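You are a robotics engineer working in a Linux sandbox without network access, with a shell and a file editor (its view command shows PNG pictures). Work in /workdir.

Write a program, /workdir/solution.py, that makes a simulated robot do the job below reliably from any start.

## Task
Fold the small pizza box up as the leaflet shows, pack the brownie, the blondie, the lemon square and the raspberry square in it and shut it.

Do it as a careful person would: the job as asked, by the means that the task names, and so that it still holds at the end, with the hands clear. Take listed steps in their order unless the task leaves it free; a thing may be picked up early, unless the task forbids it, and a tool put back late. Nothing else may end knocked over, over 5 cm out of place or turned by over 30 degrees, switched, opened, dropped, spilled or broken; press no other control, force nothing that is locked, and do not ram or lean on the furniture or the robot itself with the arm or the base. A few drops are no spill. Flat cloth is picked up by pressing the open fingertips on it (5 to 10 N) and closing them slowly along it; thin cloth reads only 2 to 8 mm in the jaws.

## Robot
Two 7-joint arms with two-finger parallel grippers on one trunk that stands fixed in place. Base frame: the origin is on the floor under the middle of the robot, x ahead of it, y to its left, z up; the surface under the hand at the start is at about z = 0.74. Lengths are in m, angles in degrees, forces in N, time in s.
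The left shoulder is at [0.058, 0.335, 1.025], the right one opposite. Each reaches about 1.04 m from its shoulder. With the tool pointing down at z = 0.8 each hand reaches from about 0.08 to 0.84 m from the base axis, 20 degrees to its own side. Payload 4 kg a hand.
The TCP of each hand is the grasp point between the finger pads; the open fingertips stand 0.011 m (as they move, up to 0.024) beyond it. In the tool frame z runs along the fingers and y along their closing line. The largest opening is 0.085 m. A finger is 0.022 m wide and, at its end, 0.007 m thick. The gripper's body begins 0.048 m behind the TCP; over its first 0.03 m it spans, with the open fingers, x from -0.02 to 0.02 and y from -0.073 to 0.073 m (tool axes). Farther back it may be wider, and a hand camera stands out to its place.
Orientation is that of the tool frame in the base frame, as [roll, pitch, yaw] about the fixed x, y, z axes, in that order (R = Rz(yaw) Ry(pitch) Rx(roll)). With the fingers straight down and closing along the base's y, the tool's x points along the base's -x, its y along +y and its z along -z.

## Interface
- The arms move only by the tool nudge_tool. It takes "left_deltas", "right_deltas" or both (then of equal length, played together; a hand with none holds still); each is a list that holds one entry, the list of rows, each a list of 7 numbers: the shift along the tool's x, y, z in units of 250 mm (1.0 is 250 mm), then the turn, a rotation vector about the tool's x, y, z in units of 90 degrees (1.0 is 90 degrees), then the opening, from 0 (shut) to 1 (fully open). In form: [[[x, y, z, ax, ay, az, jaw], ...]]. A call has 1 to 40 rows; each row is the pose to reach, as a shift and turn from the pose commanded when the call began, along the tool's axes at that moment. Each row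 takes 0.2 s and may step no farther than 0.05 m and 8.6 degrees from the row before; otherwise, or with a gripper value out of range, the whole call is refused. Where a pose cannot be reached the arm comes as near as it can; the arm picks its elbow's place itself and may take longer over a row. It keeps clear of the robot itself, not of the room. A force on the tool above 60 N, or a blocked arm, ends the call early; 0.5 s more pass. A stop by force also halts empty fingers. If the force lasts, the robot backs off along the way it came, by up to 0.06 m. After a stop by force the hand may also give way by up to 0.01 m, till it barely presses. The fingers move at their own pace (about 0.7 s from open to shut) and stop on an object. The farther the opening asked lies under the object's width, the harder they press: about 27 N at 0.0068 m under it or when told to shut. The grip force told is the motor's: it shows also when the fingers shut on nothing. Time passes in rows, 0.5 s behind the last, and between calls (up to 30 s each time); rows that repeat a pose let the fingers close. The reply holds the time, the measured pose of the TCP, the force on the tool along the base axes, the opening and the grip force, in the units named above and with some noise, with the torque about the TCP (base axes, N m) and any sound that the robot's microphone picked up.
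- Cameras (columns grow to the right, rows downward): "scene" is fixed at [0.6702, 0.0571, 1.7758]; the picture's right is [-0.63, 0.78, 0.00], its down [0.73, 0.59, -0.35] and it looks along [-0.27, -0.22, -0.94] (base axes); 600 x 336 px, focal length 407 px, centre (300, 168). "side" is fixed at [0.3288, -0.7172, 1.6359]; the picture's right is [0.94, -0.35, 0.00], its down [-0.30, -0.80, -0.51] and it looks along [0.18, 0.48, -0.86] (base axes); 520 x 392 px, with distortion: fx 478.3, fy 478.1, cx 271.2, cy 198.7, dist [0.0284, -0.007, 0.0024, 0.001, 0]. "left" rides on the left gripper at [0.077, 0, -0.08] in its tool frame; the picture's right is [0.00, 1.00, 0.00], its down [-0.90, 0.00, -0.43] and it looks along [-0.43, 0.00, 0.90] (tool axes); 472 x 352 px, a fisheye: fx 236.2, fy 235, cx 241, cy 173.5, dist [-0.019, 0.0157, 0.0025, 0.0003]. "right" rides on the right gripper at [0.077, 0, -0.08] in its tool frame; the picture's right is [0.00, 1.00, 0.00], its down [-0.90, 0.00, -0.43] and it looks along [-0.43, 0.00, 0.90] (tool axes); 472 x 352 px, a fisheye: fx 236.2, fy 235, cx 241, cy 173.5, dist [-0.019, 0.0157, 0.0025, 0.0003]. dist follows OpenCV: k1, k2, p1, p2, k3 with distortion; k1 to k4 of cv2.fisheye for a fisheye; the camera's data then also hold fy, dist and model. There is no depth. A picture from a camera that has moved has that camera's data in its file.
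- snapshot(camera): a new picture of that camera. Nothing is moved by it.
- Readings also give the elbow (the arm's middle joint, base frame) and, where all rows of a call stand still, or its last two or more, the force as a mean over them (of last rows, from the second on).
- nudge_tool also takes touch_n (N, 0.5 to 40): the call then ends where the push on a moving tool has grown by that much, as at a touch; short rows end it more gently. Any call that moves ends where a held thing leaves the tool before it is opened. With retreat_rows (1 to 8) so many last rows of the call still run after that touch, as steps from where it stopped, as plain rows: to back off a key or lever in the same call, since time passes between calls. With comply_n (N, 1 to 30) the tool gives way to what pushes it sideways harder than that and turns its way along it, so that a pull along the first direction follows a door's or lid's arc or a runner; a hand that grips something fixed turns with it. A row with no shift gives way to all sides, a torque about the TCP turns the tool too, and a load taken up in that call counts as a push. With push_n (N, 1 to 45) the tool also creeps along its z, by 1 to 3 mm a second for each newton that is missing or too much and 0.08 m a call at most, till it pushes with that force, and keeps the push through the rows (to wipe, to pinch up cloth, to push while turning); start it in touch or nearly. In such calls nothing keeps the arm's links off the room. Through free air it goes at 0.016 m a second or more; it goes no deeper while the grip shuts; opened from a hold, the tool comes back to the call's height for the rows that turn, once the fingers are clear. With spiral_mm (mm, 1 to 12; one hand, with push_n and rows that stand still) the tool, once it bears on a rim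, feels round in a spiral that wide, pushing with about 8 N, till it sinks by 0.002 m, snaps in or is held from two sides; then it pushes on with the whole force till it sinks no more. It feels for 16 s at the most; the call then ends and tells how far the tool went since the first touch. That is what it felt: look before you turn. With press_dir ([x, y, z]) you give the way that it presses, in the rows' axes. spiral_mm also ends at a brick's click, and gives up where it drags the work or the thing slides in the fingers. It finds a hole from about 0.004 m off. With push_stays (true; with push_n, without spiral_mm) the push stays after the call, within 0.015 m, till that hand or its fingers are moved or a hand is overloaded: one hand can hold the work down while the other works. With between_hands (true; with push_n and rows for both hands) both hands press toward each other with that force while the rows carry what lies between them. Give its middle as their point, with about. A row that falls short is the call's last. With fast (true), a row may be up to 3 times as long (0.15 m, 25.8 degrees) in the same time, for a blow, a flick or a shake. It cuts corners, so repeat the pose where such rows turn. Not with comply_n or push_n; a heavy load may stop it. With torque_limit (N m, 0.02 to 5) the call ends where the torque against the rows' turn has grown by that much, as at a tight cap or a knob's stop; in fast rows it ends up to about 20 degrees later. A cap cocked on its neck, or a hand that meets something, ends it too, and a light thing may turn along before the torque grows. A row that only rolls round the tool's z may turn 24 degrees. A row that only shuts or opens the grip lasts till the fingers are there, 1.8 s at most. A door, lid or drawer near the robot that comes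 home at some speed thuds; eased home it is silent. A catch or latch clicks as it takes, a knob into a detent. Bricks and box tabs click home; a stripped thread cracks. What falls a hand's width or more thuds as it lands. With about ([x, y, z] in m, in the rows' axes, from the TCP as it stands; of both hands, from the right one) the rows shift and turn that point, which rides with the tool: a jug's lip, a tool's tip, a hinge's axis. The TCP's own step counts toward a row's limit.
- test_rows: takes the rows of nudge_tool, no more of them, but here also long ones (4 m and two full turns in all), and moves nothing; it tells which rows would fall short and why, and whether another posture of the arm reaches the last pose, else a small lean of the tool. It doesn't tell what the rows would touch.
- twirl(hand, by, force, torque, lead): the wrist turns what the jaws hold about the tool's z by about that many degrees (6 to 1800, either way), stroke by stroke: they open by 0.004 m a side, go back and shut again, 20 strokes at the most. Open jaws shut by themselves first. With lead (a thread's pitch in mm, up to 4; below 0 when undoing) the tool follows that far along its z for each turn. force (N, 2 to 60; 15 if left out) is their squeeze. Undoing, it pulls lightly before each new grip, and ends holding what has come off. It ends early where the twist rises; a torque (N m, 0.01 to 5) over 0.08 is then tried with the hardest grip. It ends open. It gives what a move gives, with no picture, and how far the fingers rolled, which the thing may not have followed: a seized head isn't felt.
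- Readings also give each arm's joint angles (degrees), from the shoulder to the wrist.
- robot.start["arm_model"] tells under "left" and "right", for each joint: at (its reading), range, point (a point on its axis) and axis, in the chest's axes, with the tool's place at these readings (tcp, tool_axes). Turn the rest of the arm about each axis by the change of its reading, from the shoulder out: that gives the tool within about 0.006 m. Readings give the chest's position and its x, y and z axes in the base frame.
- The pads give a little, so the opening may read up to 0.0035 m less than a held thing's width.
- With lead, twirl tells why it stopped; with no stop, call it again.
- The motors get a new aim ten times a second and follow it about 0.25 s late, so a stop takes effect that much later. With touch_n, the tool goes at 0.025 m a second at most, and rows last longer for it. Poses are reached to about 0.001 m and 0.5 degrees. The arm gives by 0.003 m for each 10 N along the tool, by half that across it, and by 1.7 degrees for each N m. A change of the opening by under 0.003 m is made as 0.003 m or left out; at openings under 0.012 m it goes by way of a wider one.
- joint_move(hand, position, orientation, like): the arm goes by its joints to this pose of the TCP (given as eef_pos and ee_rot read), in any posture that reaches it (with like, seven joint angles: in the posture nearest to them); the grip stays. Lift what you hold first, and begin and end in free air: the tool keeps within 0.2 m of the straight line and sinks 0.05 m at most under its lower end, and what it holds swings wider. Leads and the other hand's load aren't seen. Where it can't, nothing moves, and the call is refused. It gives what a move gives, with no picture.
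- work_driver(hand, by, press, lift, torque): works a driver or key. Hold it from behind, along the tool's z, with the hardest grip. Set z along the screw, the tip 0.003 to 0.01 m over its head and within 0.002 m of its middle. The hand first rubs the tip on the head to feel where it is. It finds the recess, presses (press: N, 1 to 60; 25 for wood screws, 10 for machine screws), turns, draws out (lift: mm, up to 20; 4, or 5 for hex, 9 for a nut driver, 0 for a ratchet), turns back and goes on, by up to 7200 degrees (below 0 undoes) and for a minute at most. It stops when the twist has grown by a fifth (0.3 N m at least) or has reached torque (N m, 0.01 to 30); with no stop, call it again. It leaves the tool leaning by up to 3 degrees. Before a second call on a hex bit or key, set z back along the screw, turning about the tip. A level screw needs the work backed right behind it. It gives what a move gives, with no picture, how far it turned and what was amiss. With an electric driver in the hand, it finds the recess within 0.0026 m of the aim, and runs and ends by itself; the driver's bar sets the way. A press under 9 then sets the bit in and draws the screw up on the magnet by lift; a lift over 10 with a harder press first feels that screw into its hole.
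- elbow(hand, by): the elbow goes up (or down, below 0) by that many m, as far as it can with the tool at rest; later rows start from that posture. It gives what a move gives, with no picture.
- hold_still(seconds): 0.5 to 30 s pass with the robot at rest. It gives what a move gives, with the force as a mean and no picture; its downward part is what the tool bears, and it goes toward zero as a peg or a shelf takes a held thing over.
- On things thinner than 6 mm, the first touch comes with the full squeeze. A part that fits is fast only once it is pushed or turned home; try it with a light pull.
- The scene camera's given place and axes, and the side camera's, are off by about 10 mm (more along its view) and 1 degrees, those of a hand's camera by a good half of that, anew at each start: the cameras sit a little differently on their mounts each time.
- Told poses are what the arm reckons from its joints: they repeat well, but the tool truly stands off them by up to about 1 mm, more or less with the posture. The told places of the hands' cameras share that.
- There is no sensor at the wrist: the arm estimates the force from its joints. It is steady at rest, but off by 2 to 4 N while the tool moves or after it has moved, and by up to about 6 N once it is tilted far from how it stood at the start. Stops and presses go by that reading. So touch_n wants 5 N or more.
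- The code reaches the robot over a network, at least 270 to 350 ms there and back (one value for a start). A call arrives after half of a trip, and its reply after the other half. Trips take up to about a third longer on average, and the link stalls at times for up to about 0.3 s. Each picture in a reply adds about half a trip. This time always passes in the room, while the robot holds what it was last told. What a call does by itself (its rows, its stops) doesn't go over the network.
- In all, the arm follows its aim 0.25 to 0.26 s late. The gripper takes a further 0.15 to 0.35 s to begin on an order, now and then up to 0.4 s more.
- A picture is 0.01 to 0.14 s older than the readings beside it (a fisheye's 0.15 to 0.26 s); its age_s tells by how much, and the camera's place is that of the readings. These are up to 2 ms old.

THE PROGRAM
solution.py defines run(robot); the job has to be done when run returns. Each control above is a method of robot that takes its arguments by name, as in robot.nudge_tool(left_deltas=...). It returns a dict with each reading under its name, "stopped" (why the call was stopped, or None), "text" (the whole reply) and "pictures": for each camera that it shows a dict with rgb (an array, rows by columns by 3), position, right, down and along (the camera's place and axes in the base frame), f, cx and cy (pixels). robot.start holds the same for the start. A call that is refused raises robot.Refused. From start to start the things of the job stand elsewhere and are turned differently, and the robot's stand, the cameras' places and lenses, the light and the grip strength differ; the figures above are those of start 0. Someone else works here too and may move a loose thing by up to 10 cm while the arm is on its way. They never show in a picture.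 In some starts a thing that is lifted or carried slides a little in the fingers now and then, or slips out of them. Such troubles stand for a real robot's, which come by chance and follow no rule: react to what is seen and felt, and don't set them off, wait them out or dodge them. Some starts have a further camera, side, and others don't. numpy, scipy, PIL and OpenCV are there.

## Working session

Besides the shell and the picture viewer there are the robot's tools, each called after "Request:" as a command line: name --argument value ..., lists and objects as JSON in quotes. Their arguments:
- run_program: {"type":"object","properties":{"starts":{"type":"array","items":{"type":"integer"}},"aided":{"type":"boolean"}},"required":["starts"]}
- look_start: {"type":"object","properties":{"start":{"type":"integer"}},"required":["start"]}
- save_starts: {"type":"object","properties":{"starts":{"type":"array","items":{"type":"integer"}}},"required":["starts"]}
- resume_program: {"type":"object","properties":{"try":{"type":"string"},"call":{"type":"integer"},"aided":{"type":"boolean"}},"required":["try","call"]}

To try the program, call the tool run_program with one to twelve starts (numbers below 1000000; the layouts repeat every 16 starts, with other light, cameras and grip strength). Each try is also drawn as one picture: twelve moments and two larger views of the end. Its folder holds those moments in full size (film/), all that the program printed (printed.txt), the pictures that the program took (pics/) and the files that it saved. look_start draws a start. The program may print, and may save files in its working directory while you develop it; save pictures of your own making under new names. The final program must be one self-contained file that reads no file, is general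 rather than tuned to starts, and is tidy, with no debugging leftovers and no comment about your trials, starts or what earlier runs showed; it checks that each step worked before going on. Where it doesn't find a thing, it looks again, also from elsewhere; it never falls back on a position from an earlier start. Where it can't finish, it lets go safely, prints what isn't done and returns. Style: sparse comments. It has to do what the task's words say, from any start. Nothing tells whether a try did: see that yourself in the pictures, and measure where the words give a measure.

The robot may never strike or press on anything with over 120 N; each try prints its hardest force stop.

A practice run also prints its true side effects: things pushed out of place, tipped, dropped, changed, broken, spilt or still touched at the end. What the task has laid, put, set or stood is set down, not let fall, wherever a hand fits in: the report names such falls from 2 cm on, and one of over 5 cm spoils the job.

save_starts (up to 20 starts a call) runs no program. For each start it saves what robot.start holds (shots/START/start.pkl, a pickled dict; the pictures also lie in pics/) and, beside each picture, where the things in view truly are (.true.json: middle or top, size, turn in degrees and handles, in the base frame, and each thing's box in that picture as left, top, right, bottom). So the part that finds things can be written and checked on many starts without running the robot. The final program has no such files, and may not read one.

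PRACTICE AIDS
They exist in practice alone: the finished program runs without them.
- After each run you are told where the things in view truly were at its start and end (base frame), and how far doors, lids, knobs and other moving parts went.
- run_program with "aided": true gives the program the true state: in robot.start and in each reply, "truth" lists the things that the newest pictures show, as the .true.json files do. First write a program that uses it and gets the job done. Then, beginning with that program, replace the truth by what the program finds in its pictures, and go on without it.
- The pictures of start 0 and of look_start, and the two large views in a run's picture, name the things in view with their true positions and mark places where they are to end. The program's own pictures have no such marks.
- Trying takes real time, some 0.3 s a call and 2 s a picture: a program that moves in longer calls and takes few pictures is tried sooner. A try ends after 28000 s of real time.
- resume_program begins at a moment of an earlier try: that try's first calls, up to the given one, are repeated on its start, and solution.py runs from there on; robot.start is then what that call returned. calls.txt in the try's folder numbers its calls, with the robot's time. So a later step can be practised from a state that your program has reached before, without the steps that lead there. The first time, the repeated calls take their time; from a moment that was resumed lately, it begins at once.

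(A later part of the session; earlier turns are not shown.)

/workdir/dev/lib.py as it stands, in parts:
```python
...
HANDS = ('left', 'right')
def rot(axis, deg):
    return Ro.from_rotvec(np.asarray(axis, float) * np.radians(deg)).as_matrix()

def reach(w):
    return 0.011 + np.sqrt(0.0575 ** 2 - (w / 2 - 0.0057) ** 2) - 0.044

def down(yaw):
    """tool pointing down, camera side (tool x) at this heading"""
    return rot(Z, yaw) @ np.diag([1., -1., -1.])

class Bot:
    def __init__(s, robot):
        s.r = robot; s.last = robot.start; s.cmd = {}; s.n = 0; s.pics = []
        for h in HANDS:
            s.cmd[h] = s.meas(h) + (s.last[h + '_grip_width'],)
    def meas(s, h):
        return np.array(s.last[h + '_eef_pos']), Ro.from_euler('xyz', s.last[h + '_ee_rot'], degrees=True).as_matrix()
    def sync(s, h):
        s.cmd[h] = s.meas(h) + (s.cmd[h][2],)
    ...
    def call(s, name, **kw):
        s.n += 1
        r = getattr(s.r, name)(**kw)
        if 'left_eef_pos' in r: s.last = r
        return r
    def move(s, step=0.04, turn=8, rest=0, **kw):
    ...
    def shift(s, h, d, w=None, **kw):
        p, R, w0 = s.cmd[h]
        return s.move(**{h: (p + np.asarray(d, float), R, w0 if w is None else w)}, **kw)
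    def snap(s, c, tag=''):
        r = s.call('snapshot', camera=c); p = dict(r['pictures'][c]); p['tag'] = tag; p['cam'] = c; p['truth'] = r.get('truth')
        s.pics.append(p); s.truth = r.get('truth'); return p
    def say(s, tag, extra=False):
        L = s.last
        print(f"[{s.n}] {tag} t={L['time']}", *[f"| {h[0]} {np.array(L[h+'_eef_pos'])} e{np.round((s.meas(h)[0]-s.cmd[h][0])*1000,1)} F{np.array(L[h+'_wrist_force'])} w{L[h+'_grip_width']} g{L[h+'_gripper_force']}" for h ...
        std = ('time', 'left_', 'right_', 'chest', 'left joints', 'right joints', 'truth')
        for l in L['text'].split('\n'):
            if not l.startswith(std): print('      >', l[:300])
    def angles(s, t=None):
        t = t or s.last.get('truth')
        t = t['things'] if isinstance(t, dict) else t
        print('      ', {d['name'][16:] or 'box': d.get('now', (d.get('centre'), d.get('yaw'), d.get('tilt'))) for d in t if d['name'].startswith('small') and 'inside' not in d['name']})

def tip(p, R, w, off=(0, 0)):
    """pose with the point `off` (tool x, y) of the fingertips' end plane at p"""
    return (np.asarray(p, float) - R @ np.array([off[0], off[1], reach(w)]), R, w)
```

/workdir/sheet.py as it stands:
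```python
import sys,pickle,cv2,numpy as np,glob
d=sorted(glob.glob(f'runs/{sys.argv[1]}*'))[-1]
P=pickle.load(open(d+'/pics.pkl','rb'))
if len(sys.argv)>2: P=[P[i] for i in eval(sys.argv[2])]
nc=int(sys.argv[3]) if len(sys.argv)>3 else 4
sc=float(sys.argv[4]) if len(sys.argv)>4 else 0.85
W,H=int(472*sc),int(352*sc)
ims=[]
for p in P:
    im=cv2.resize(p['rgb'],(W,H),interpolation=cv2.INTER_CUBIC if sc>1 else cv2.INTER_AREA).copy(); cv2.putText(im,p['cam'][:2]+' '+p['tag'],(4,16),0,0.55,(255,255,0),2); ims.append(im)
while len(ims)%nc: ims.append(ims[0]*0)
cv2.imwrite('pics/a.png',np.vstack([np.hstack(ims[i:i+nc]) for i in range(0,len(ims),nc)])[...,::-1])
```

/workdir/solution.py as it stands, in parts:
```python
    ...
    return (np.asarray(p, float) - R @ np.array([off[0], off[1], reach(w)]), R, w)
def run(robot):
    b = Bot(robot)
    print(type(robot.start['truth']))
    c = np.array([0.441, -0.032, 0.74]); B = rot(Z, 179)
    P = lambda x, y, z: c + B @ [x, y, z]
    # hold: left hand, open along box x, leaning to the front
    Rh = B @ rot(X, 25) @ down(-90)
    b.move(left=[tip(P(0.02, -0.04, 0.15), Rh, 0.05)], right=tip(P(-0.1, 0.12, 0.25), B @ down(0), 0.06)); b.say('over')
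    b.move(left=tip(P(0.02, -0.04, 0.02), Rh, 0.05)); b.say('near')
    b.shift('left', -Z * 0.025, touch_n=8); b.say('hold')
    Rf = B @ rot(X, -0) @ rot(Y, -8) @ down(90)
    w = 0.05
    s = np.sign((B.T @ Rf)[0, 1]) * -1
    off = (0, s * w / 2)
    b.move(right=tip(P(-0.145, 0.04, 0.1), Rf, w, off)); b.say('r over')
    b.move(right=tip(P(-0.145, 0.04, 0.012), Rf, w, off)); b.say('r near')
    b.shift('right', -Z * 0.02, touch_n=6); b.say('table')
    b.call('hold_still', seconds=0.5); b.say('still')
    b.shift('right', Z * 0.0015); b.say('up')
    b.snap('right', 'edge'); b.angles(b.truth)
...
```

```bash
cd /workdir; grep -v "^       {" runs/003_start7/printed.txt | cut -c1-330 | head -30; python3 sheet.py 003
```

```text
<class 'list'>
[1] over t=4.3 | l [0.4222 0.018  0.9095] e[0.3 0.7 0.3] F[ 0.2 -0.6 -0.6] w0.0504 g0.1 | r [ 0.5384 -0.1542  1.0095] e[-0.5 -0.5  0.4] F[-1.8  1.5 -0.5] w0.0603 g0.0 
[2] near t=7.0 | l [0.4228 0.0171 0.7799] e[ 0.9 -0.2  0.7] F[ 0.2 -1.1 -0.1] w0.0504 g0.0 | r [ 0.5386 -0.1542  1.0092] e[-0.3 -0.5  0.1] F[-1.2  1.3 -0.1] w0.0603 g0.1 
[3] hold t=8.9 | l [0.4228 0.0172 0.7662] e[0. 0. 0.] F[-0.5  0.1  1.2] w0.0504 g0.4 | r [ 0.5386 -0.1541  1.0094] e[-0.3 -0.4  0.3] F[-1.2  1.3  0.1] w0.0603 g0.0 stopped in row 1 (left hand): the force on the tool changed by as much as was asked; the commanded pose now lies on the row's line, as far along as the tool got
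      > stopped in row 1 (left hand): the force on the tool changed by as much as was asked; the commanded pose now lies on the row's line, as far along as the tool got
[4] r over t=12.3 | l [0.4226 0.0169 0.7663] e[-0.2 -0.3  0.1] F[-0.7 -0.7  0.4] w0.0504 g0.2 | r [ 0.5561 -0.0961  0.9022] e[ -7.4 -22.   37.8] F[ 0.4 -0.8 -0.3] w0.0504 g0.0 
      > right hand out of reach, approached as far as the arm can: row 10 (row 10: joint 6, 7 at its end (1 is at the shoulder); short by 0.017 m and 9.0 degrees)
[5] r near t=13.9 | l [0.4226 0.0169 0.7663] e[-0.2 -0.3  0.1] F[-0.9 -0.7  0.6] w0.0504 g0.2 | r [ 0.5578 -0.0996  0.8143] e[ -5.7 -25.5  37.9] F[-1.1  0.6 -0.2] w0.0504 g0.0 
[6] table t=15.6 | l [0.4226 0.0169 0.7663] e[-0.2 -0.3  0.1] F[-0.7 -0.8  0.4] w0.0504 g0.5 | r [ 0.5574 -0.0996  0.7946] e[ -6.1 -25.5  38.2] F[-0.2 -0.4  0.7] w0.0504 g0.1 
[7] still t=17.0 | l [0.4226 0.0169 0.7663] e[-0.2 -0.3  0.1] F[-0.7 -0.7  0.4] w0.0504 g0.2 | r [ 0.5577 -0.0997  0.795 ] e[ -5.8 -25.6  38.6] F[-0.4 -0.4  0.8] w0.0504 g0.0 
[8] up t=18.1 | l [0.4226 0.0169 0.7663] e[-0.2 -0.3  0.1] F[-0.5 -0.5  0.5] w0.0504 g0.5 | r [ 0.5576 -0.0997  0.796 ] e[ -5.9 -25.6  38.1] F[-0.3 -0.4 -0.1] w0.0504 g0.0 
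[10] edge t=22.1 | l [0.4226 0.0169 0.7663] e[-0.2 -0.3  0.1] F[-0.8 -0.6  0.4] w0.0504 g0.6 | r [ 0.5472 -0.0945  0.7959] e[ -4.3 -20.6  38. ] F[ 0.4 -0.6 -0.1] w0.0504 g0.0 
tip [-0.133   0.04   -0.0065]
[11] arc 15 t=24.4 | l [0.4226 0.0169 0.7663] e[-0.2 -0.3  0.1] F[-0.7 -0.6  0.7] w0.0504 g0.5 | r [ 0.545  -0.0939  0.8085] e[ -3.8 -20.   37.5] F[ 0.1 -0.2 -1.1] w0.0504 g0.0 
[13] arc 30 t=27.3 | l [0.4226 0.0169 0.7663] e[-0.2 -0.3  0.1] F[-0.8 -0.6  0.5] w0.0504 g0.1 | r [ 0.5387 -0.0909  0.8201] e[ -4.1 -17.1  37.4] F[ 1.2 -0.4 -1.1] w0.0504 g0.0 
[15] arc 45 t=30.2 | l [0.4226 0.0169 0.7663] e[-0.2 -0.3  0.1] F[-0.6 -0.6  0.4] w0.0504 g0.3 | r [ 0.5311 -0.0865  0.8295] e[ -3.1 -12.9  37.2] F[ 0.1 -0.3 -0.6] w0.0504 g0.0 
[17] arc 60 t=33.0 | l [0.4226 0.0169 0.7663] e[-0.2 -0.3  0.1] F[-0.7 -0.7  0.5] w0.0504 g0.6 | r [ 0.5214 -0.0815  0.8362] e[-2.3 -8.1 37. ] F[ 0.6 -0.9 -1.2] w0.0504 g0.1 
[19] off t=34.9 | l [0.4226 0.0169 0.7663] e[-0.2 -0.3  0.1] F[-0.7 -0.5  0.3] w0.0504 g0.3 | r [ 0.5478 -0.0935  0.867 ] e[ -5.9 -19.5  37.8] F[-1.3 -1.  -0.8] w0.0504 g0.0 
```

View /workdir/pics/a.png

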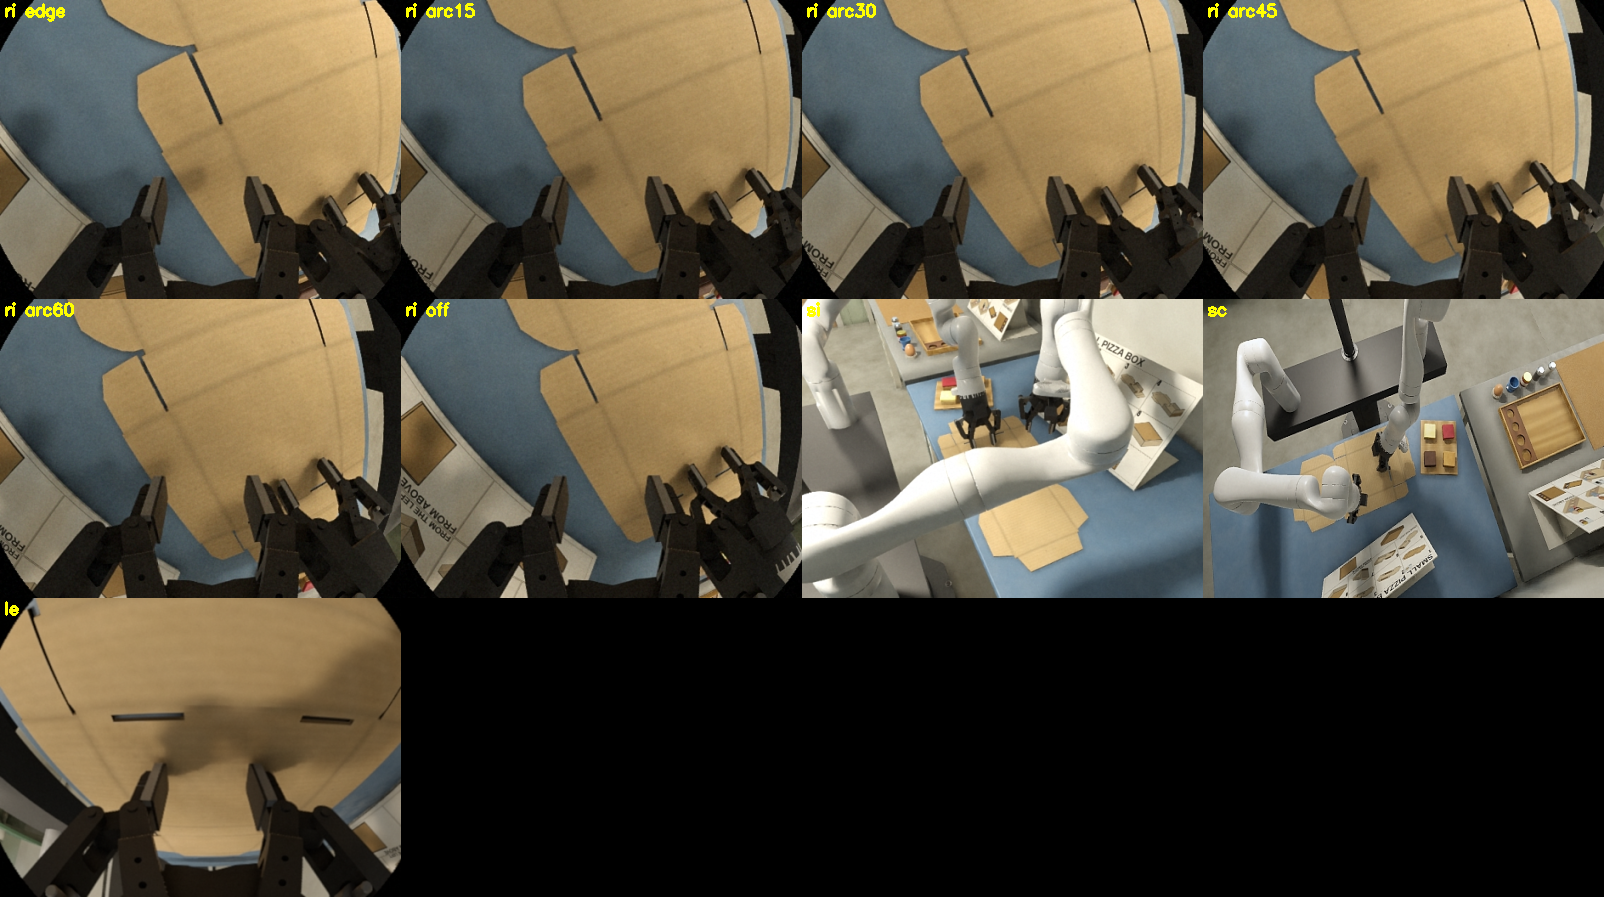

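```bash
cd /workdir; python3 - <<'E'
s=open('dev/lib.py').read()
s=s.replace("class Bot:","""LOG = []
def log(*a):
    LOG.append(' '.join(map(str, a)))

class Arm:
    def __init__(s, start, hand):
        m = start['arm_model'][hand]
        s.at, s.range, s.point, s.axis = (np.array(m[k], float) for k in ('at', 'range', 'point', 'axis'))
        s.axis /= np.linalg.norm(s.axis, axis=1)[:, None]
        s.chest = np.array(start['chest position'])
        s.tcp = np.array(m['tcp']); s.R = Ro.from_matrix(np.array(m['tool_axes']).T).as_matrix()
    def fk(s, q):
        R, t, pts, axes = np.eye(3), s.chest.copy(), [], []
        for T, c, a in zip(Ro.from_rotvec(s.axis * np.radians(q - s.at)[:, None]).as_matrix(), s.point, s.axis):
            pts.append(R @ c + t); axes.append(R @ a)
            t = t + R @ (c - T @ c); R = R @ T
        return R @ s.tcp + t, R @ s.R, np.array(pts), np.array(axes)
    def ik(s, p, R, q, rest=None):
        q = np.array(q, float)
        for i in range(60):
            p0, R0, pts, axes = s.fk(q)
            e = np.r_[p - p0, 0.3 * Ro.from_matrix(R @ R0.T).as_rotvec()]
            J = np.vstack([np.cross(axes, p0 - pts).T, 0.3 * axes.T])
            Ji = J.T @ np.linalg.inv(J @ J.T + 1e-4 * np.eye(6))
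            d = Ji @ e
            if rest is not None and i < 40: d += (np.eye(7) - Ji @ J) @ np.radians(rest(q)) * 0.3
            elif np.linalg.norm(e) < 1e-4: break
            q += np.degrees(d / max(1, abs(d).max() / 0.3))
        return q, np.linalg.norm(e)

class Bot:""")
s=s.replace("print(","log(")
s=s.replace("""for h in HANDS], L['stopped'] or '')""","""for h in s.show], 'STOP' if L['stopped'] else '')""").replace("s.n = 0;","s.n = 0; s.show = HANDS;")
s=s.replace("""if not l.startswith(std):""","""if not l.startswith(std) and 'as much as was asked' not in l:""")
s=s.replace("""log('      ', {d['name'][16:] or 'box': d.get('now', (d.get('centre'), d.get('yaw'), d.get('tilt'))) for d in t if d['name'].startswith('small') and 'inside' not in d['name']})""",
"""log('      ', {''.join(w[0] for w in d['name'][16:].split()) or 'box': d.get('now', (d.get('centre'), d.get('yaw'), d.get('tilt'))) for d in sorted(t, key=lambda d: d['name']) if d['name'].startswith('small') and 'inside' not in d['name'] and d.get('now', 1) != 0})""")
s+='''
def run(robot):
    b = Bot(robot)
    try:
        main(b)
    finally:
        open('log.txt', 'w').write('\\n'.join(LOG) + '\\n')
        pickle.dump(b.pics, open('pics.pkl', 'wb'))

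'''
open('dev/lib.py','w').write(s)
E
cat > t.py <<'E'
exec(open('dev/lib.py').read())
d=pickle.load(open('shots/7/start.pkl','rb'))
for h in HANDS:
    A=Arm(d,h); print(h,A.at)
    for y in (0.1,-0.1,-0.3):
        q=A.at.copy()
        rest=lambda q:np.array([0,0,-q[2],0,0,0,0])
        q,e=A.ik(np.array([0.45,y,0.77]),down(180),q,rest); q,e=A.ik(np.array([0.45,y,0.77]),down(180),q,rest); print(y,q.round(),e)
E
python3 t.py
cat > dev/e2.py <<'E'
def main(b):
    c = np.array([0.441, -0.032, 0.74]); B = rot(Z, 179)
    P = lambda x, y, z: c + B @ [x, y, z]
    b.show = ('left',)
    b.move(right=(P(-0.1, 0.27, 0.09), B @ rot(X, -20) @ rot(X, -50) @ down(-90) @ rot(Z, 180), 0.085)) if 0 else None
    b.move(right=(P(-0.1, 0.2, 0.10), B @ rot(X, -40) @ down(0), 0.085))
    R = B @ rot(Y, -2.4) @ down(-90)
    sg = np.sign((B.T @ R)[0, 1])
    w = 0.07
    I = np.array([-0.138 - 0.004 + w, 0, 0.003])
    pose = lambda I, R, w: tip(P(*I), R, w, (0, sg * w / 2))
    b.move(left=[pose(I + Z * 0.15, R, w)]); b.sync('left')
    b.move(left=[pose(I + Z * 0.008, R, w)]); b.say('near')
    b.shift('left', -Z * 0.015, touch_n=6); b.say('touch')
    b.shift('left', -Z * 0.002, rest=3); b.say('press')
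    p, R, _ = b.cmd['left']; I = B.T @ (p + R @ [0, sg * w / 2, reach(w)] - c); log('I', I)
    b.snap('left', 'down'); b.snap('right', 'down'); b.angles(b.truth)
    w = 0.064
    b.move(left=pose(I, R, w), rest=4); b.say('pinch')
    b.snap('right', 'pinch'); b.angles(b.truth)
    L = 0.0516; d = w - L
    for a0, a1 in [(0, 15), (15, 30), (30, 45), (45, 60)]:
        path = []
        for a in np.radians(np.linspace(a0, a1, 4)[1:]):
            e = np.array([d + L * np.cos(a), L * np.sin(a)])
            path.append(pose(I, B @ rot(Y, np.degrees(np.arctan2(e[1], e[0])) - 2.4) @ down(-90), np.hypot(*e) - 0.001 * a))
        b.move(left=path, rest=2); b.say(f'arc {a1}'); b.angles()
        b.snap('right', f'arc{a1}'); b.angles(b.truth)
    b.snap('left', 'top')
    p, R, w = b.cmd['left']
    b.move(left=[(p + Z * 0.003, R, 0.08), (p + Z * 0.003, R, 0.08), (p + Z * 0.003, R, 0.08), (p - R[:, 2] * 0.08, R, 0.08)]); b.say('off'); b.angles()
    b.snap('right', 'off'); b.angles(b.truth)
    b.call('hold_still', seconds=10); b.angles()
E
cat dev/lib.py dev/e2.py > solution.py
```

```text
left [   1.01   23.6    43.02   75.7   -15.98   86.77 -139.47]
0.1 [  30.   41.    0.  105.   -0.   34. -210.] 9.127090965192773e-08
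-0.1 [  48.   53.    0.   76.   -0.   51. -228.] 6.711349949643764e-09
-0.3 [  58.   82.   -0.    8.    0.   89. -238.] 0.007678400084041672
right [ 39.83  19.21  -5.71  87.81   2.13  72.97 134.17]
0.1 [ 48.  53.  -0.  76.   0.  51. 132.] 9.28488039325947e-10
-0.1 [ 30.  41.  -0. 105.   0.  34. 150.] 9.41159178298455e-09
-0.3 [  4.  37.   0. 117.  -0.  26. 176.] 1.4078326363573444e-08
```

Request:
run_program --starts '[7]' --aided true

```text
start 7: the program ran to its end; ended at 43 s after 21 calls; force stops 0; side effects: none; picture: runs/004_start7/film.png
truly, at the start (base frame, m): small pizza box middle [0.441, -0.032, 0.741], turned 179.0 degrees; brownie middle [0.495, 0.243, 0.762], turned 73.0 degrees; small pizza box inside top [0.441, -0.033, 0.743], turned 179.0 degrees; blondie middle [0.524, 0.324, 0.762], turned 66.0 degrees; lemon square middle [0.401, 0.276, 0.762], turned 68.0 degrees; raspberry square middle [0.429, 0.357, 0.762], turned 75.0 degrees; small pizza box right side middle [0.328, -0.031, 0.741], turned to 0.0 degrees (shut 90.0, open 0.0); small pizza box right front ear middle [0.33, 0.087, 0.741], turned to -0.0 degrees (shut 90.0, open 0.0); small pizza box front wall middle [0.442, 0.086, 0.741], turned to -0.0 degrees (shut 90.0, open 0.0); small pizza box right back ear middle [0.327, -0.147, 0.741], turned to 0.0 degrees (shut 90.0, open 0.0); small pizza box back wall middle [0.439, -0.149, 0.741], turned to -0.0 degrees (shut 90.0, open 0.0); small pizza box wall top middle [0.442, 0.115, 0.741], turned to -0.0 degrees (shut 90.0, open 0.0); small pizza box left side middle [0.553, -0.033, 0.741], turned to 0.0 degrees (shut 90.0, open 0.0); small pizza box inner wall middle [0.442, 0.143, 0.741], turned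 to 0.0 degrees (shut 90.0, open 0.0); small pizza box left front ear middle [0.554, 0.085, 0.741], turned to -0.0 degrees (shut 90.0, open 0.0); boiled egg middle [0.356, 0.648, 0.771], turned -90.0 degrees
truly, at the end (base frame, m): small pizza box middle [0.436, -0.032, 0.742], turned -180.0 degrees; brownie middle [0.495, 0.243, 0.762], turned 73.0 degrees; small pizza box inside top [0.436, -0.034, 0.743], turned -180.0 degrees; blondie middle [0.524, 0.324, 0.762], turned 66.0 degrees; lemon square middle [0.401, 0.276, 0.762], turned 68.0 degrees; raspberry square middle [0.429, 0.357, 0.762], turned 75.0 degrees; small pizza box left lid wing middle [0.538, -0.264, 0.742], turned to 0.0 degrees (shut 90.0, open 0.0); small pizza box left side middle [0.548, -0.032, 0.742], turned to 0.0 degrees (shut 90.0, open 0.0); small pizza box left back ear middle [0.548, -0.149, 0.742], turned to 0.0 degrees (shut 90.0, open 0.0); small pizza box lid middle [0.436, -0.261, 0.741], turned to 0.0 degrees (shut 90.0, open 0.0); small pizza box back wall middle [0.436, -0.149, 0.741], turned to -0.0 degrees (shut 90.0, open 0.0); small pizza box front wall middle [0.436, 0.085, 0.742], turned to 0.0 degrees (shut 90.0, open 0.0); small pizza box right side middle [0.324, -0.032, 0.742], turned to 0.0 degrees (shut 90.0, open 0.0); small pizza box left front ear middle [0.548, 0.086, 0.742], turned to 0.0 degrees (shut 90.0, open 0.0); small pizza box wall top middle [0.436, 0.114, 0.742], turned to 0.0 degrees (shut 90.0, open 0.0); small pizza box lid flap middle [0.436, -0.369, 0.741], turned to 0.0 degrees (shut 90.0, open 0.0)
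truly, parts that move: small pizza box right side turns from 90 (shut) to 0 (open) degrees: 0 at the start, 0 to 0 on the way, 0 at the end; small pizza box right front ear turns from 90 (shut) to 0 (open) degrees: -0 at the start, -0 to -0 on the way, -0 at the end; small pizza box front wall turns from 90 (shut) to 0 (open) degrees: -0 at the start, -0 to -0 on the way, 0 at the end; small pizza box right back ear turns from 90 (shut) to 0 (open) degrees: 0 at the start, 0 to 0 on the way, 0 at the end; small pizza box back wall turns from 90 (shut) to 0 (open) degrees: -0 at the start, -0 to -0 on the way, -0 at the end; small pizza box wall top turns from 90 (shut) to 0 (open) degrees: -0 at the start, -0 to -0 on the way, 0 at the end; small pizza box left side turns from 90 (shut) to 0 (open) degrees: 0 at the start, 0 to 0 on the way, 0 at the end; small pizza box inner wall turns from 90 (shut) to 0 (open) degrees: 0 at the start, 0 to 0 on the way, -0 at the end
```

```bash
cd /workdir; cat > last.sh <<'E'
d=$(ls -d runs/* | sort | tail -1); cat $d/log.txt | cut -c1-${W:-250}; python3 sheet.py $(basename $d | cut -c1-3) "$@"
E
sh last.sh
```

```text
[3] near t=8.5 | l [ 0.5494 -0.0337  0.7665] e[0.8 0.2 0.5] F[ 0.3 -1.1 -1.1] w0.0705 g0.1 
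[4] touch t=10.2 | l [ 0.5492 -0.034   0.7574] e[0. 0. 0.] F[-0.8  0.4 -0.3] w0.0705 g0.0 STOP
[5] press t=11.9 | l [ 0.5495 -0.0341  0.7573] e[ 0.3 -0.1  1.9] F[-1.4  0.8  2.1] w0.0705 g0.8 
I [-0.0726  0.0001  0.0003]
       {'box': ([0.441, -0.032, 0.741], 179.0, 0)}
[8] pinch t=14.9 | l [ 0.5465 -0.0335  0.7588] e[0.2 0.5 1.6] F[1.5 1.7 1. ] w0.0648 g0.7 
       {'box': ([0.441, -0.032, 0.741], 179.0, 0)}
[10] arc 15 t=17.5 | l [ 0.5416 -0.0336  0.7653] e[-0.1  0.2  1.6] F[0.1 1.4 2.2] w0.0648 g0.4 
       {'box': ([0.441, -0.032, 0.741], 179.0, 0)}
       {'box': ([0.441, -0.032, 0.741], 179.0, 0)}
[12] arc 30 t=20.1 | l [ 0.5345 -0.0336  0.771 ] e[-0.9  0.1  1.8] F[-0.4  0.8  3.8] w0.0624 g0.9 
       {'box': ([0.441, -0.032, 0.741], 179.0, 0)}
       {'box': ([0.441, -0.032, 0.741], 179.0, 0)}
[14] arc 45 t=22.7 | l [ 0.5278 -0.033   0.7746] e[0.1 0.6 1.5] F[-1.1 -0.7  1.4] w0.0603 g0.0 
       {'box': ([0.443, -0.032, 0.741], 179.0, 0)}
       {'box': ([0.443, -0.032, 0.741], 179.0, 0)}
[16] arc 60 t=25.3 | l [ 0.5181 -0.033   0.7761] e[-0.8  0.4  1.3] F[-2.4  1.1  3.1] w0.0579 g0.0 
       {'box': ([0.444, -0.032, 0.741], 179.0, 0)}
       {'box': ([0.444, -0.032, 0.741], 179.0, 0)}
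[19] off t=31.4 | l [ 0.46   -0.0322  0.8294] e[-0.3  0.2  0.1] F[-2.7  1.  -0.3] w0.0801 g0.1 
       {'box': ([0.436, -0.032, 0.742], -180.0, 0)}
       {'box': ([0.436, -0.032, 0.742], -180.0, 0)}
       {'box': ([0.436, -0.032, 0.742], -180.0, 0)}
```

View /workdir/pics/a.png

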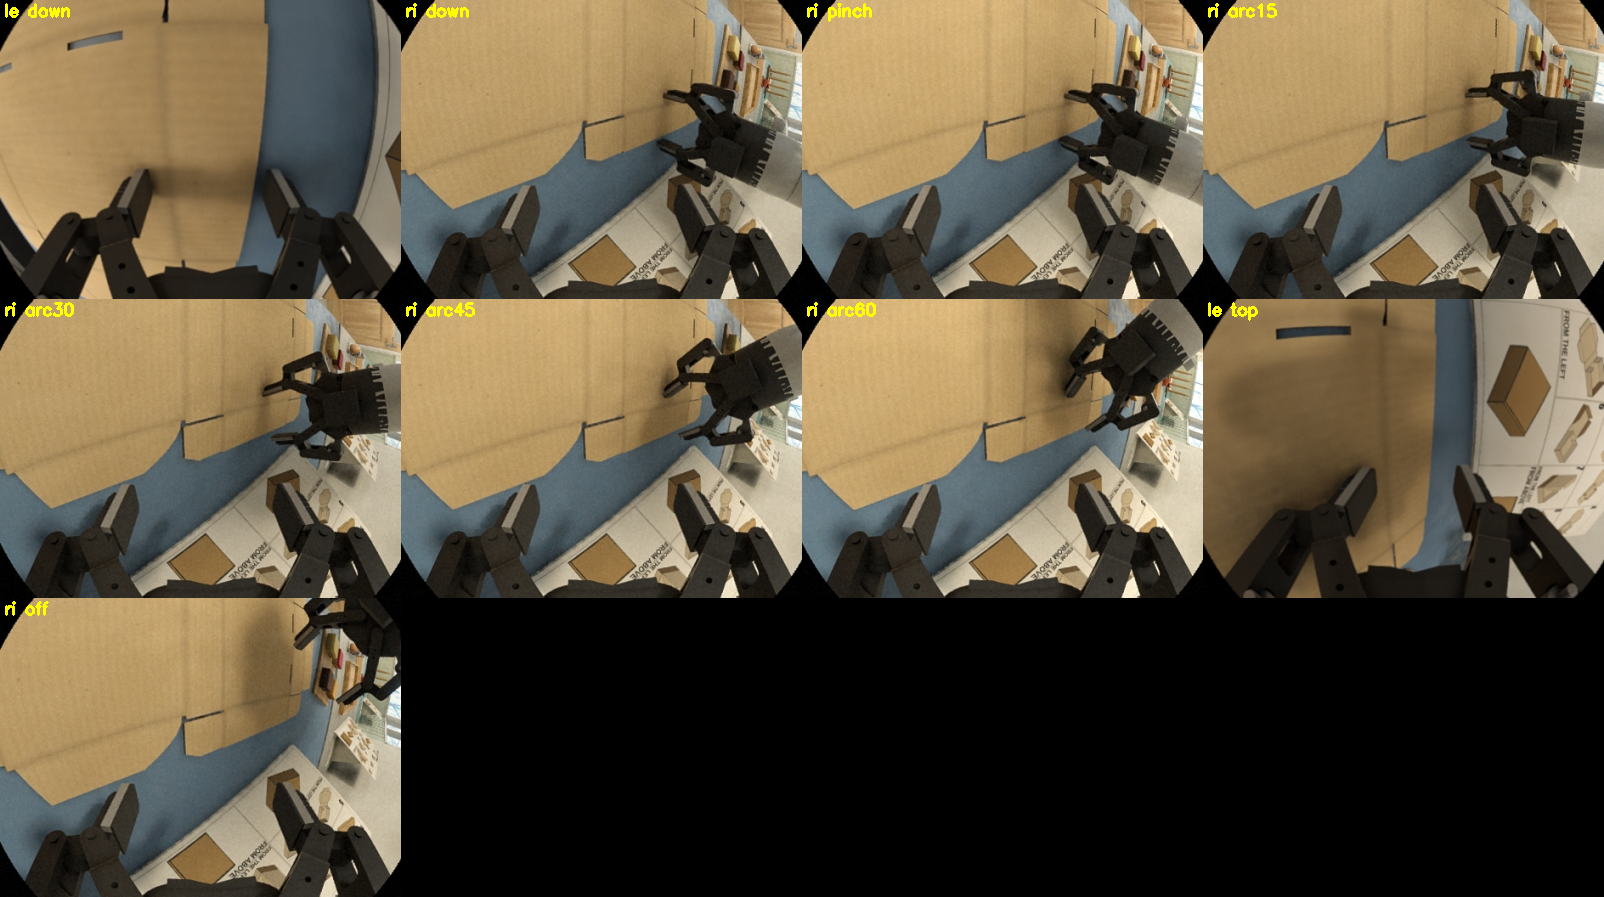

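```bash
cd /workdir; cat >> dev/lib.py <<'E'
def tr(b, name=''):
    for d in b.last['truth']:
        if d['name'] == ('small pizza box ' + name).strip(): return d

def boxframe(b):
    d = tr(b); return np.r_[d['centre'][:2], 0.74], rot(Z, d['yaw'])

E
cat > dev/e2.py <<'E'
def main(b):
    b.show = ('left',)
    c, B = boxframe(b)
    P = lambda x, y, z: c + B @ [x, y, z]
    b.move(right=(P(-0.02, 0.22, 0.06), B @ rot(X, -55) @ rot(Y, 0) @ down(30), 0.085))
    for press, pinch in [(0.003, 0.002), (0.003, 0.005), (0.005, 0.004)]:
        c, B = boxframe(b)
        R = B @ rot(Y, -2.4) @ down(-90)
        sg = np.sign((B.T @ R)[0, 1])
        w = 0.07
        I = np.array([-0.1365 - 0.004 + w, 0, 0.003])
        pose = lambda I, R, w: tip(P(*I), R, w, (0, sg * w / 2))
        b.move(left=[pose(I + Z * 0.06, R, w)]); b.sync('left')
        b.move(left=[pose(I + Z * 0.004, R, w)]); b.say('near')
        b.shift('left', -Z * 0.015, touch_n=6); b.say('touch')
        b.shift('left', -Z * press, rest=3); b.say('press')
        p, R, _ = b.cmd['left']; I = B.T @ (p + R @ [0, sg * w / 2, reach(w)] - c); log('I', I)
        w = 0.066 - pinch
        b.move(left=pose(I, R, w), rest=4); b.say('pinch'); b.angles()
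        b.snap('left', 'pinch')
        L = 0.05; d = w - L
        for a0, a1 in [(0, 8), (8, 20), (20, 35), (35, 50)]:
            path = []
            for a in np.radians(np.linspace(a0, a1, 4)[1:]):
                e = np.array([d + L * np.cos(a), L * np.sin(a)])
                path.append(pose(I, B @ rot(Y, np.degrees(np.arctan2(e[1], e[0])) - 2.4) @ down(-90), np.hypot(*e) - 0.001 * a))
            b.move(left=path, rest=2); b.say(f'arc {a1}'); b.angles()
            got = tr(b, 'left side')['now']
            if a1 == 20:
                b.snap('left', f'arc{a1}'); b.snap('right', f'arc{a1}')
                if got < 5: break
        p, R, w = b.cmd['left']
        b.move(left=[(p + Z * (press + 0.002), R, w)] + [(p + Z * (press + 0.002), R, 0.075)] * 3 + [(p - R[:, 2] * 0.05, R, 0.075)]); b.say('off'); b.angles()
        if got > 5: break
    b.snap('right', 'off')
    b.call('hold_still', seconds=10); b.angles()
E
cat dev/lib.py dev/e2.py > solution.py
```

```text
(no output)
```

Request:
run_program --starts '[7]' --aided true

```text
start 7: the program ran to its end; ended at 68 s after 36 calls; force stops 0; side effects: none; picture: runs/005_start7/film.png
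truly, at the start (base frame, m): small pizza box middle [0.441, -0.032, 0.741], turned 179.0 degrees; brownie middle [0.495, 0.243, 0.762], turned 73.0 degrees; small pizza box inside top [0.441, -0.033, 0.743], turned 179.0 degrees; blondie middle [0.524, 0.324, 0.762], turned 66.0 degrees; lemon square middle [0.401, 0.276, 0.762], turned 68.0 degrees; raspberry square middle [0.429, 0.357, 0.762], turned 75.0 degrees; small pizza box right side middle [0.328, -0.031, 0.741], turned to 0.0 degrees (shut 90.0, open 0.0); small pizza box right front ear middle [0.33, 0.087, 0.741], turned to -0.0 degrees (shut 90.0, open 0.0); small pizza box front wall middle [0.442, 0.086, 0.741], turned to -0.0 degrees (shut 90.0, open 0.0); small pizza box right back ear middle [0.327, -0.147, 0.741], turned to 0.0 degrees (shut 90.0, open 0.0); small pizza box back wall middle [0.439, -0.149, 0.741], turned to -0.0 degrees (shut 90.0, open 0.0); small pizza box wall top middle [0.442, 0.115, 0.741], turned to -0.0 degrees (shut 90.0, open 0.0); small pizza box left side middle [0.553, -0.033, 0.741], turned to 0.0 degrees (shut 90.0, open 0.0); small pizza box inner wall middle [0.442, 0.143, 0.741], turned to 0.0 degrees (shut 90.0, open 0.0); small pizza box left front ear middle [0.554, 0.085, 0.741], turned to -0.0 degrees (shut 90.0, open 0.0); boiled egg middle [0.356, 0.648, 0.771], turned -90.0 degrees
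truly, at the end (base frame, m): small pizza box middle [0.435, -0.034, 0.742], turned 180.0 degrees; brownie middle [0.495, 0.243, 0.762], turned 73.0 degrees; small pizza box inside top [0.435, -0.035, 0.743], turned 180.0 degrees; blondie middle [0.524, 0.324, 0.762], turned 66.0 degrees; lemon square middle [0.401, 0.276, 0.762], turned 68.0 degrees; raspberry square middle [0.429, 0.357, 0.762], turned 75.0 degrees; small pizza box lid middle [0.435, -0.263, 0.741], turned to 0.0 degrees (shut 90.0, open 0.0); small pizza box left side middle [0.547, -0.034, 0.742], turned to 1.0 degrees (shut 90.0, open 0.0); small pizza box left lid wing middle [0.536, -0.266, 0.742], turned to 0.0 degrees (shut 90.0, open 0.0); small pizza box back wall middle [0.435, -0.151, 0.742], turned to -0.0 degrees (shut 90.0, open 0.0); small pizza box lid flap middle [0.434, -0.37, 0.741], turned to 0.0 degrees (shut 90.0, open 0.0); small pizza box left front ear middle [0.547, 0.084, 0.742], turned to 0.0 degrees (shut 90.0, open 0.0); small pizza box right lid wing middle [0.333, -0.266, 0.742], turned to 0.0 degrees (shut 90.0, open 0.0); small pizza box left back ear middle [0.547, -0.151, 0.742], turned to 0.0 degrees (shut 90.0, open 0.0); small pizza box front wall middle [0.435, 0.084, 0.742], turned to 0.0 degrees (shut 90.0, open 0.0); small pizza box right back ear middle [0.323, -0.15, 0.742], turned to 0.0 degrees (shut 90.0, open 0.0)
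truly, parts that move: small pizza box right side turns from 90 (shut) to 0 (open) degrees: 0 at the start, 0 to 0 on the way, 0 at the end; small pizza box right front ear turns from 90 (shut) to 0 (open) degrees: -0 at the start, -0 to -0 on the way, -0 at the end; small pizza box front wall turns from 90 (shut) to 0 (open) degrees: -0 at the start, -0 to -0 on the way, 0 at the end; small pizza box right back ear turns from 90 (shut) to 0 (open) degrees: 0 at the start, 0 to 0 on the way, 0 at the end; small pizza box back wall turns from 90 (shut) to 0 (open) degrees: -0 at the start, -0 to -0 on the way, -0 at the end; small pizza box wall top turns from 90 (shut) to 0 (open) degrees: -0 at the start, -0 to -0 on the way, 0 at the end; small pizza box left side turns from 90 (shut) to 0 (open) degrees: 0 at the start, 0 to 1.3 on the way, 1 at the end; small pizza box inner wall turns from 90 (shut) to 0 (open) degrees: 0 at the start, 0 to 0 on the way, 0 at the end
```

```bash
cd /workdir; sh last.sh
```

```text
[3] near t=11.2 | l [ 0.5465 -0.0353  0.7609] e[-0.6 -1.4 -1.1] F[ 0.8 -0.7 -1.8] w0.0705 g0.1 
[4] touch t=12.7 | l [ 0.5474 -0.0351  0.7574] e[0. 0. 0.] F[-0.1  0.4  1. ] w0.0705 g0.2 STOP
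[5] press t=14.4 | l [ 0.5473 -0.0351  0.757 ] e[-0.1  0.   2.6] F[0.5 1.3 3.7] w0.0708 g1.3 
I [-0.0707  0.0011 -0.0005]
[6] pinch t=16.3 | l [ 0.5451 -0.035   0.7592] e[0.6 0.  3. ] F[1.3 0.5 2.7] w0.0633 g2.3 
       {'box': ([0.44, -0.032, 0.741], 180.0, 0), 'ls': 0.1}
[8] arc 8 t=18.9 | l [ 0.5421 -0.0349  0.7631] e[0. 0. 0.] F[ 0.4 -0.6  0.4] w0.0624 g0.0 STOP
      > stopped in row 4 (left hand): the held thing left the tool; the commanded pose is now the measured one
       {'box': ([0.439, -0.032, 0.741], 180.0, 0), 'ls': 1.3}
[9] arc 20 t=20.9 | l [ 0.5371 -0.0345  0.7671] e[-1.   0.3  2.4] F[-0.6  0.8  5.1] w0.0633 g1.3 
       {'box': ([0.439, -0.032, 0.741], 180.0, 0), 'ls': 1.3}
[12] off t=24.6 | l [ 0.5264 -0.0339  0.8127] e[-0.3  0.7 -0.6] F[-0.3  1.1 -1.4] w0.0753 g0.1 
       {'box': ([0.439, -0.032, 0.741], 180.0, 0), 'ls': 1.3}
[14] near t=27.2 | l [ 0.5453 -0.0311  0.7612] e[ 0.1  0.9 -0.8] F[-0.6 -1.2 -1.8] w0.0705 g0.1 
[15] touch t=28.8 | l [ 0.5456 -0.0312  0.7574] e[0. 0. 0.] F[ 0.2  0.2 -0.7] w0.0705 g0.3 STOP
[16] press t=30.5 | l [ 0.546  -0.0312  0.757 ] e[0.4 0.  2.6] F[-0.3  1.5  3. ] w0.0708 g1.2 
I [-0.0709 -0.0009 -0.0005]
[17] pinch t=32.5 | l [ 0.5421 -0.0312  0.7595] e[0.9 0.  2.5] F[1.4 0.5 2.7] w0.0621 g2.9 
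       {'box': ([0.436, -0.033, 0.741], 180.0, 0), 'ls': 1.2}
[19] arc 8 t=35.0 | l [ 0.5389 -0.0309  0.7637] e[0. 0. 0.] F[ 0.7 -0.3 -0.2] w0.0609 g0.1 STOP
      > stopped in row 4 (left hand): the held thing left the tool; the commanded pose is now the measured one
       {'box': ([0.435, -0.033, 0.741], 180.0, 0), 'ls': 1.2}
[20] arc 20 t=37.0 | l [ 0.5333 -0.0308  0.7671] e[-1.1  0.3  1.8] F[-1.4  2.6  3.8] w0.0615 g2.0 
       {'box': ([0.435, -0.033, 0.741], 180.0, 0), 'ls': 1.2}
[23] off t=40.4 | l [ 0.5218 -0.0311  0.8131] e[-0.5  0.  -0.7] F[ 0.   0.9 -1.4] w0.0747 g0.0 
       {'box': ([0.435, -0.033, 0.742], 180.0, 0), 'ls': 1.2}
[25] near t=43.3 | l [ 0.5414 -0.0323  0.761 ] e[ 0.2  0.7 -1. ] F[ 0.8  0.6 -0.5] w0.0708 g0.0 
[26] touch t=44.9 | l [ 0.5412 -0.0322  0.7571] e[0. 0. 0.] F[ 0.7 -1.9  0.6] w0.0708 g0.6 STOP
[27] press t=46.5 | l [ 0.5419 -0.0322  0.7567] e[0.7 0.  4.6] F[-0.8  0.1  7.1] w0.072 g3.3 
I [-0.0706 -0.0007 -0.003 ]
[28] pinch t=48.5 | l [ 0.5404 -0.0323  0.759 ] e[ 3.1 -0.1  4.6] F[3.8 0.1 5.3] w0.0636 g4.7 
       {'box': ([0.435, -0.033, 0.741], 180.0, 0), 'ls': 1.2}
[30] arc 8 t=51.1 | l [ 0.5367 -0.0327  0.7629] e[0. 0. 0.] F[2.1 0.1 1.2] w0.0621 g0.1 STOP
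      > stopped in row 5 (left hand): the held thing left the tool; the commanded pose is now the measured one
       {'box': ([0.434, -0.033, 0.741], 180.0, 0), 'ls': 1.0}
[31] arc 20 t=53.0 | l [ 0.5282 -0.0329  0.7643] e[-2.5 -0.6  1.7] F[-2.1  1.3  4.1] w0.0633 g1.6 
       {'box': ([0.435, -0.033, 0.741], 180.0, 0), 'ls': 1.0}
[34] off t=56.7 | l [ 0.5181 -0.032   0.8104] e[-0.7  0.3 -0.8] F[-1.6  0.1 -2.3] w0.0753 g0.0 
       {'box': ([0.435, -0.034, 0.742], 180.0, 0), 'ls': 1.0}
       {'box': ([0.435, -0.034, 0.742], 180.0, 0), 'ls': 1.0}
```

View /workdir/pics/a.png

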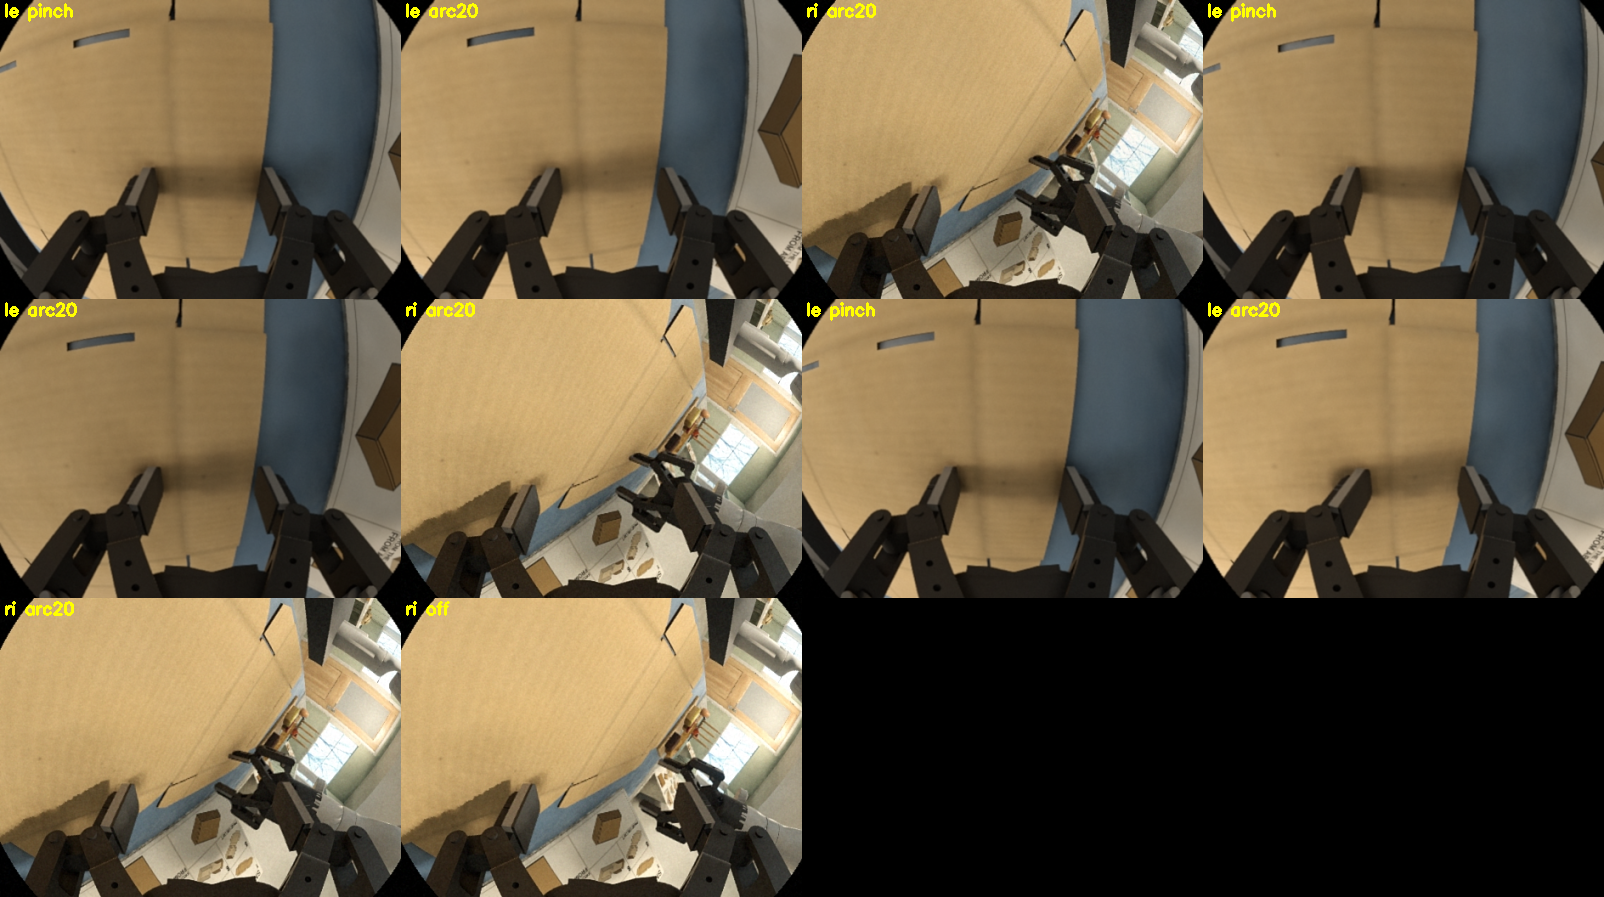

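```bash
cd /workdir; cat > dev/e3.py <<'E'
def main(b):
    c, B = boxframe(b)
    P = lambda x, y, z: c + B @ [x, y, z]
    Rh = B @ rot(X, -35) @ rot(Y, 10) @ down(0)
    b.move(right=tip(P(-0.04, 0.04, 0.1), Rh, 0.0), left=tip(P(-0.14, -0.08, 0.2), B @ down(-90), 0.05)); b.sync('right')
    b.move(right=tip(P(-0.04, 0.04, 0.015), Rh, 0.0))
    b.shift('right', -Z * 0.02, touch_n=6); b.say('touch')
    b.shift('right', -Z * 0.008, rest=3); b.say('press'); b.angles()
    b.show = ('left',)
    for lean, push, n in [(5, 0.002, 4), (5, 0.005, 4), (12, 0.005, 1)]:
        c, B = boxframe(b)
        R = B @ rot(Y, -lean) @ down(-90)
        sg = np.sign((B.T @ R)[0, 1])
        w = 0.05
        pose = lambda I: tip(P(*I), R, w, (0, -sg * w / 2))
        I = np.array([-0.142, -0.03, 0])
        b.move(left=[pose(I + Z * 0.05)]); b.sync('left')
        b.move(left=[pose(I + Z * 0.008)]); b.say('near')
        b.shift('left', -Z * 0.015, touch_n=6); b.say('touch')
        b.shift('left', B @ X * 0.012, touch_n=5); b.say('edge'); b.angles()
        b.shift('left', B @ X * push, rest=3); b.say('push'); b.angles()
        b.snap('left', 'push')
        p, R, _ = b.cmd['left']; I = B.T @ (p + R @ [0, -sg * w / 2, reach(w)] - c); log('I', I)
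        L = 0.05
        for a0, a1 in [(0, 3), (3, 6), (6, 12), (12, 25), (25, 45)]:
            b.move(left=[pose(I + L * np.array([1 - np.cos(a), 0, np.sin(a)])) for a in np.radians(np.linspace(a0, a1, n + 1)[1:])], rest=2); b.say(f'arc {a1}'); b.angles()
            got = tr(b, 'left side')['now']
            if a1 == 12:
                b.snap('left', f'arc{a1}'); b.snap('right', f'arc{a1}')
                if got < 5: break
        b.shift('left', B @ [-0.02, 0, 0.02]); b.say('off'); b.angles()
        if got > 5: break
    b.snap('right', 'off')
    b.call('hold_still', seconds=10); b.angles()
E
cat dev/lib.py dev/e3.py > solution.py
```

```text
(no output)
```

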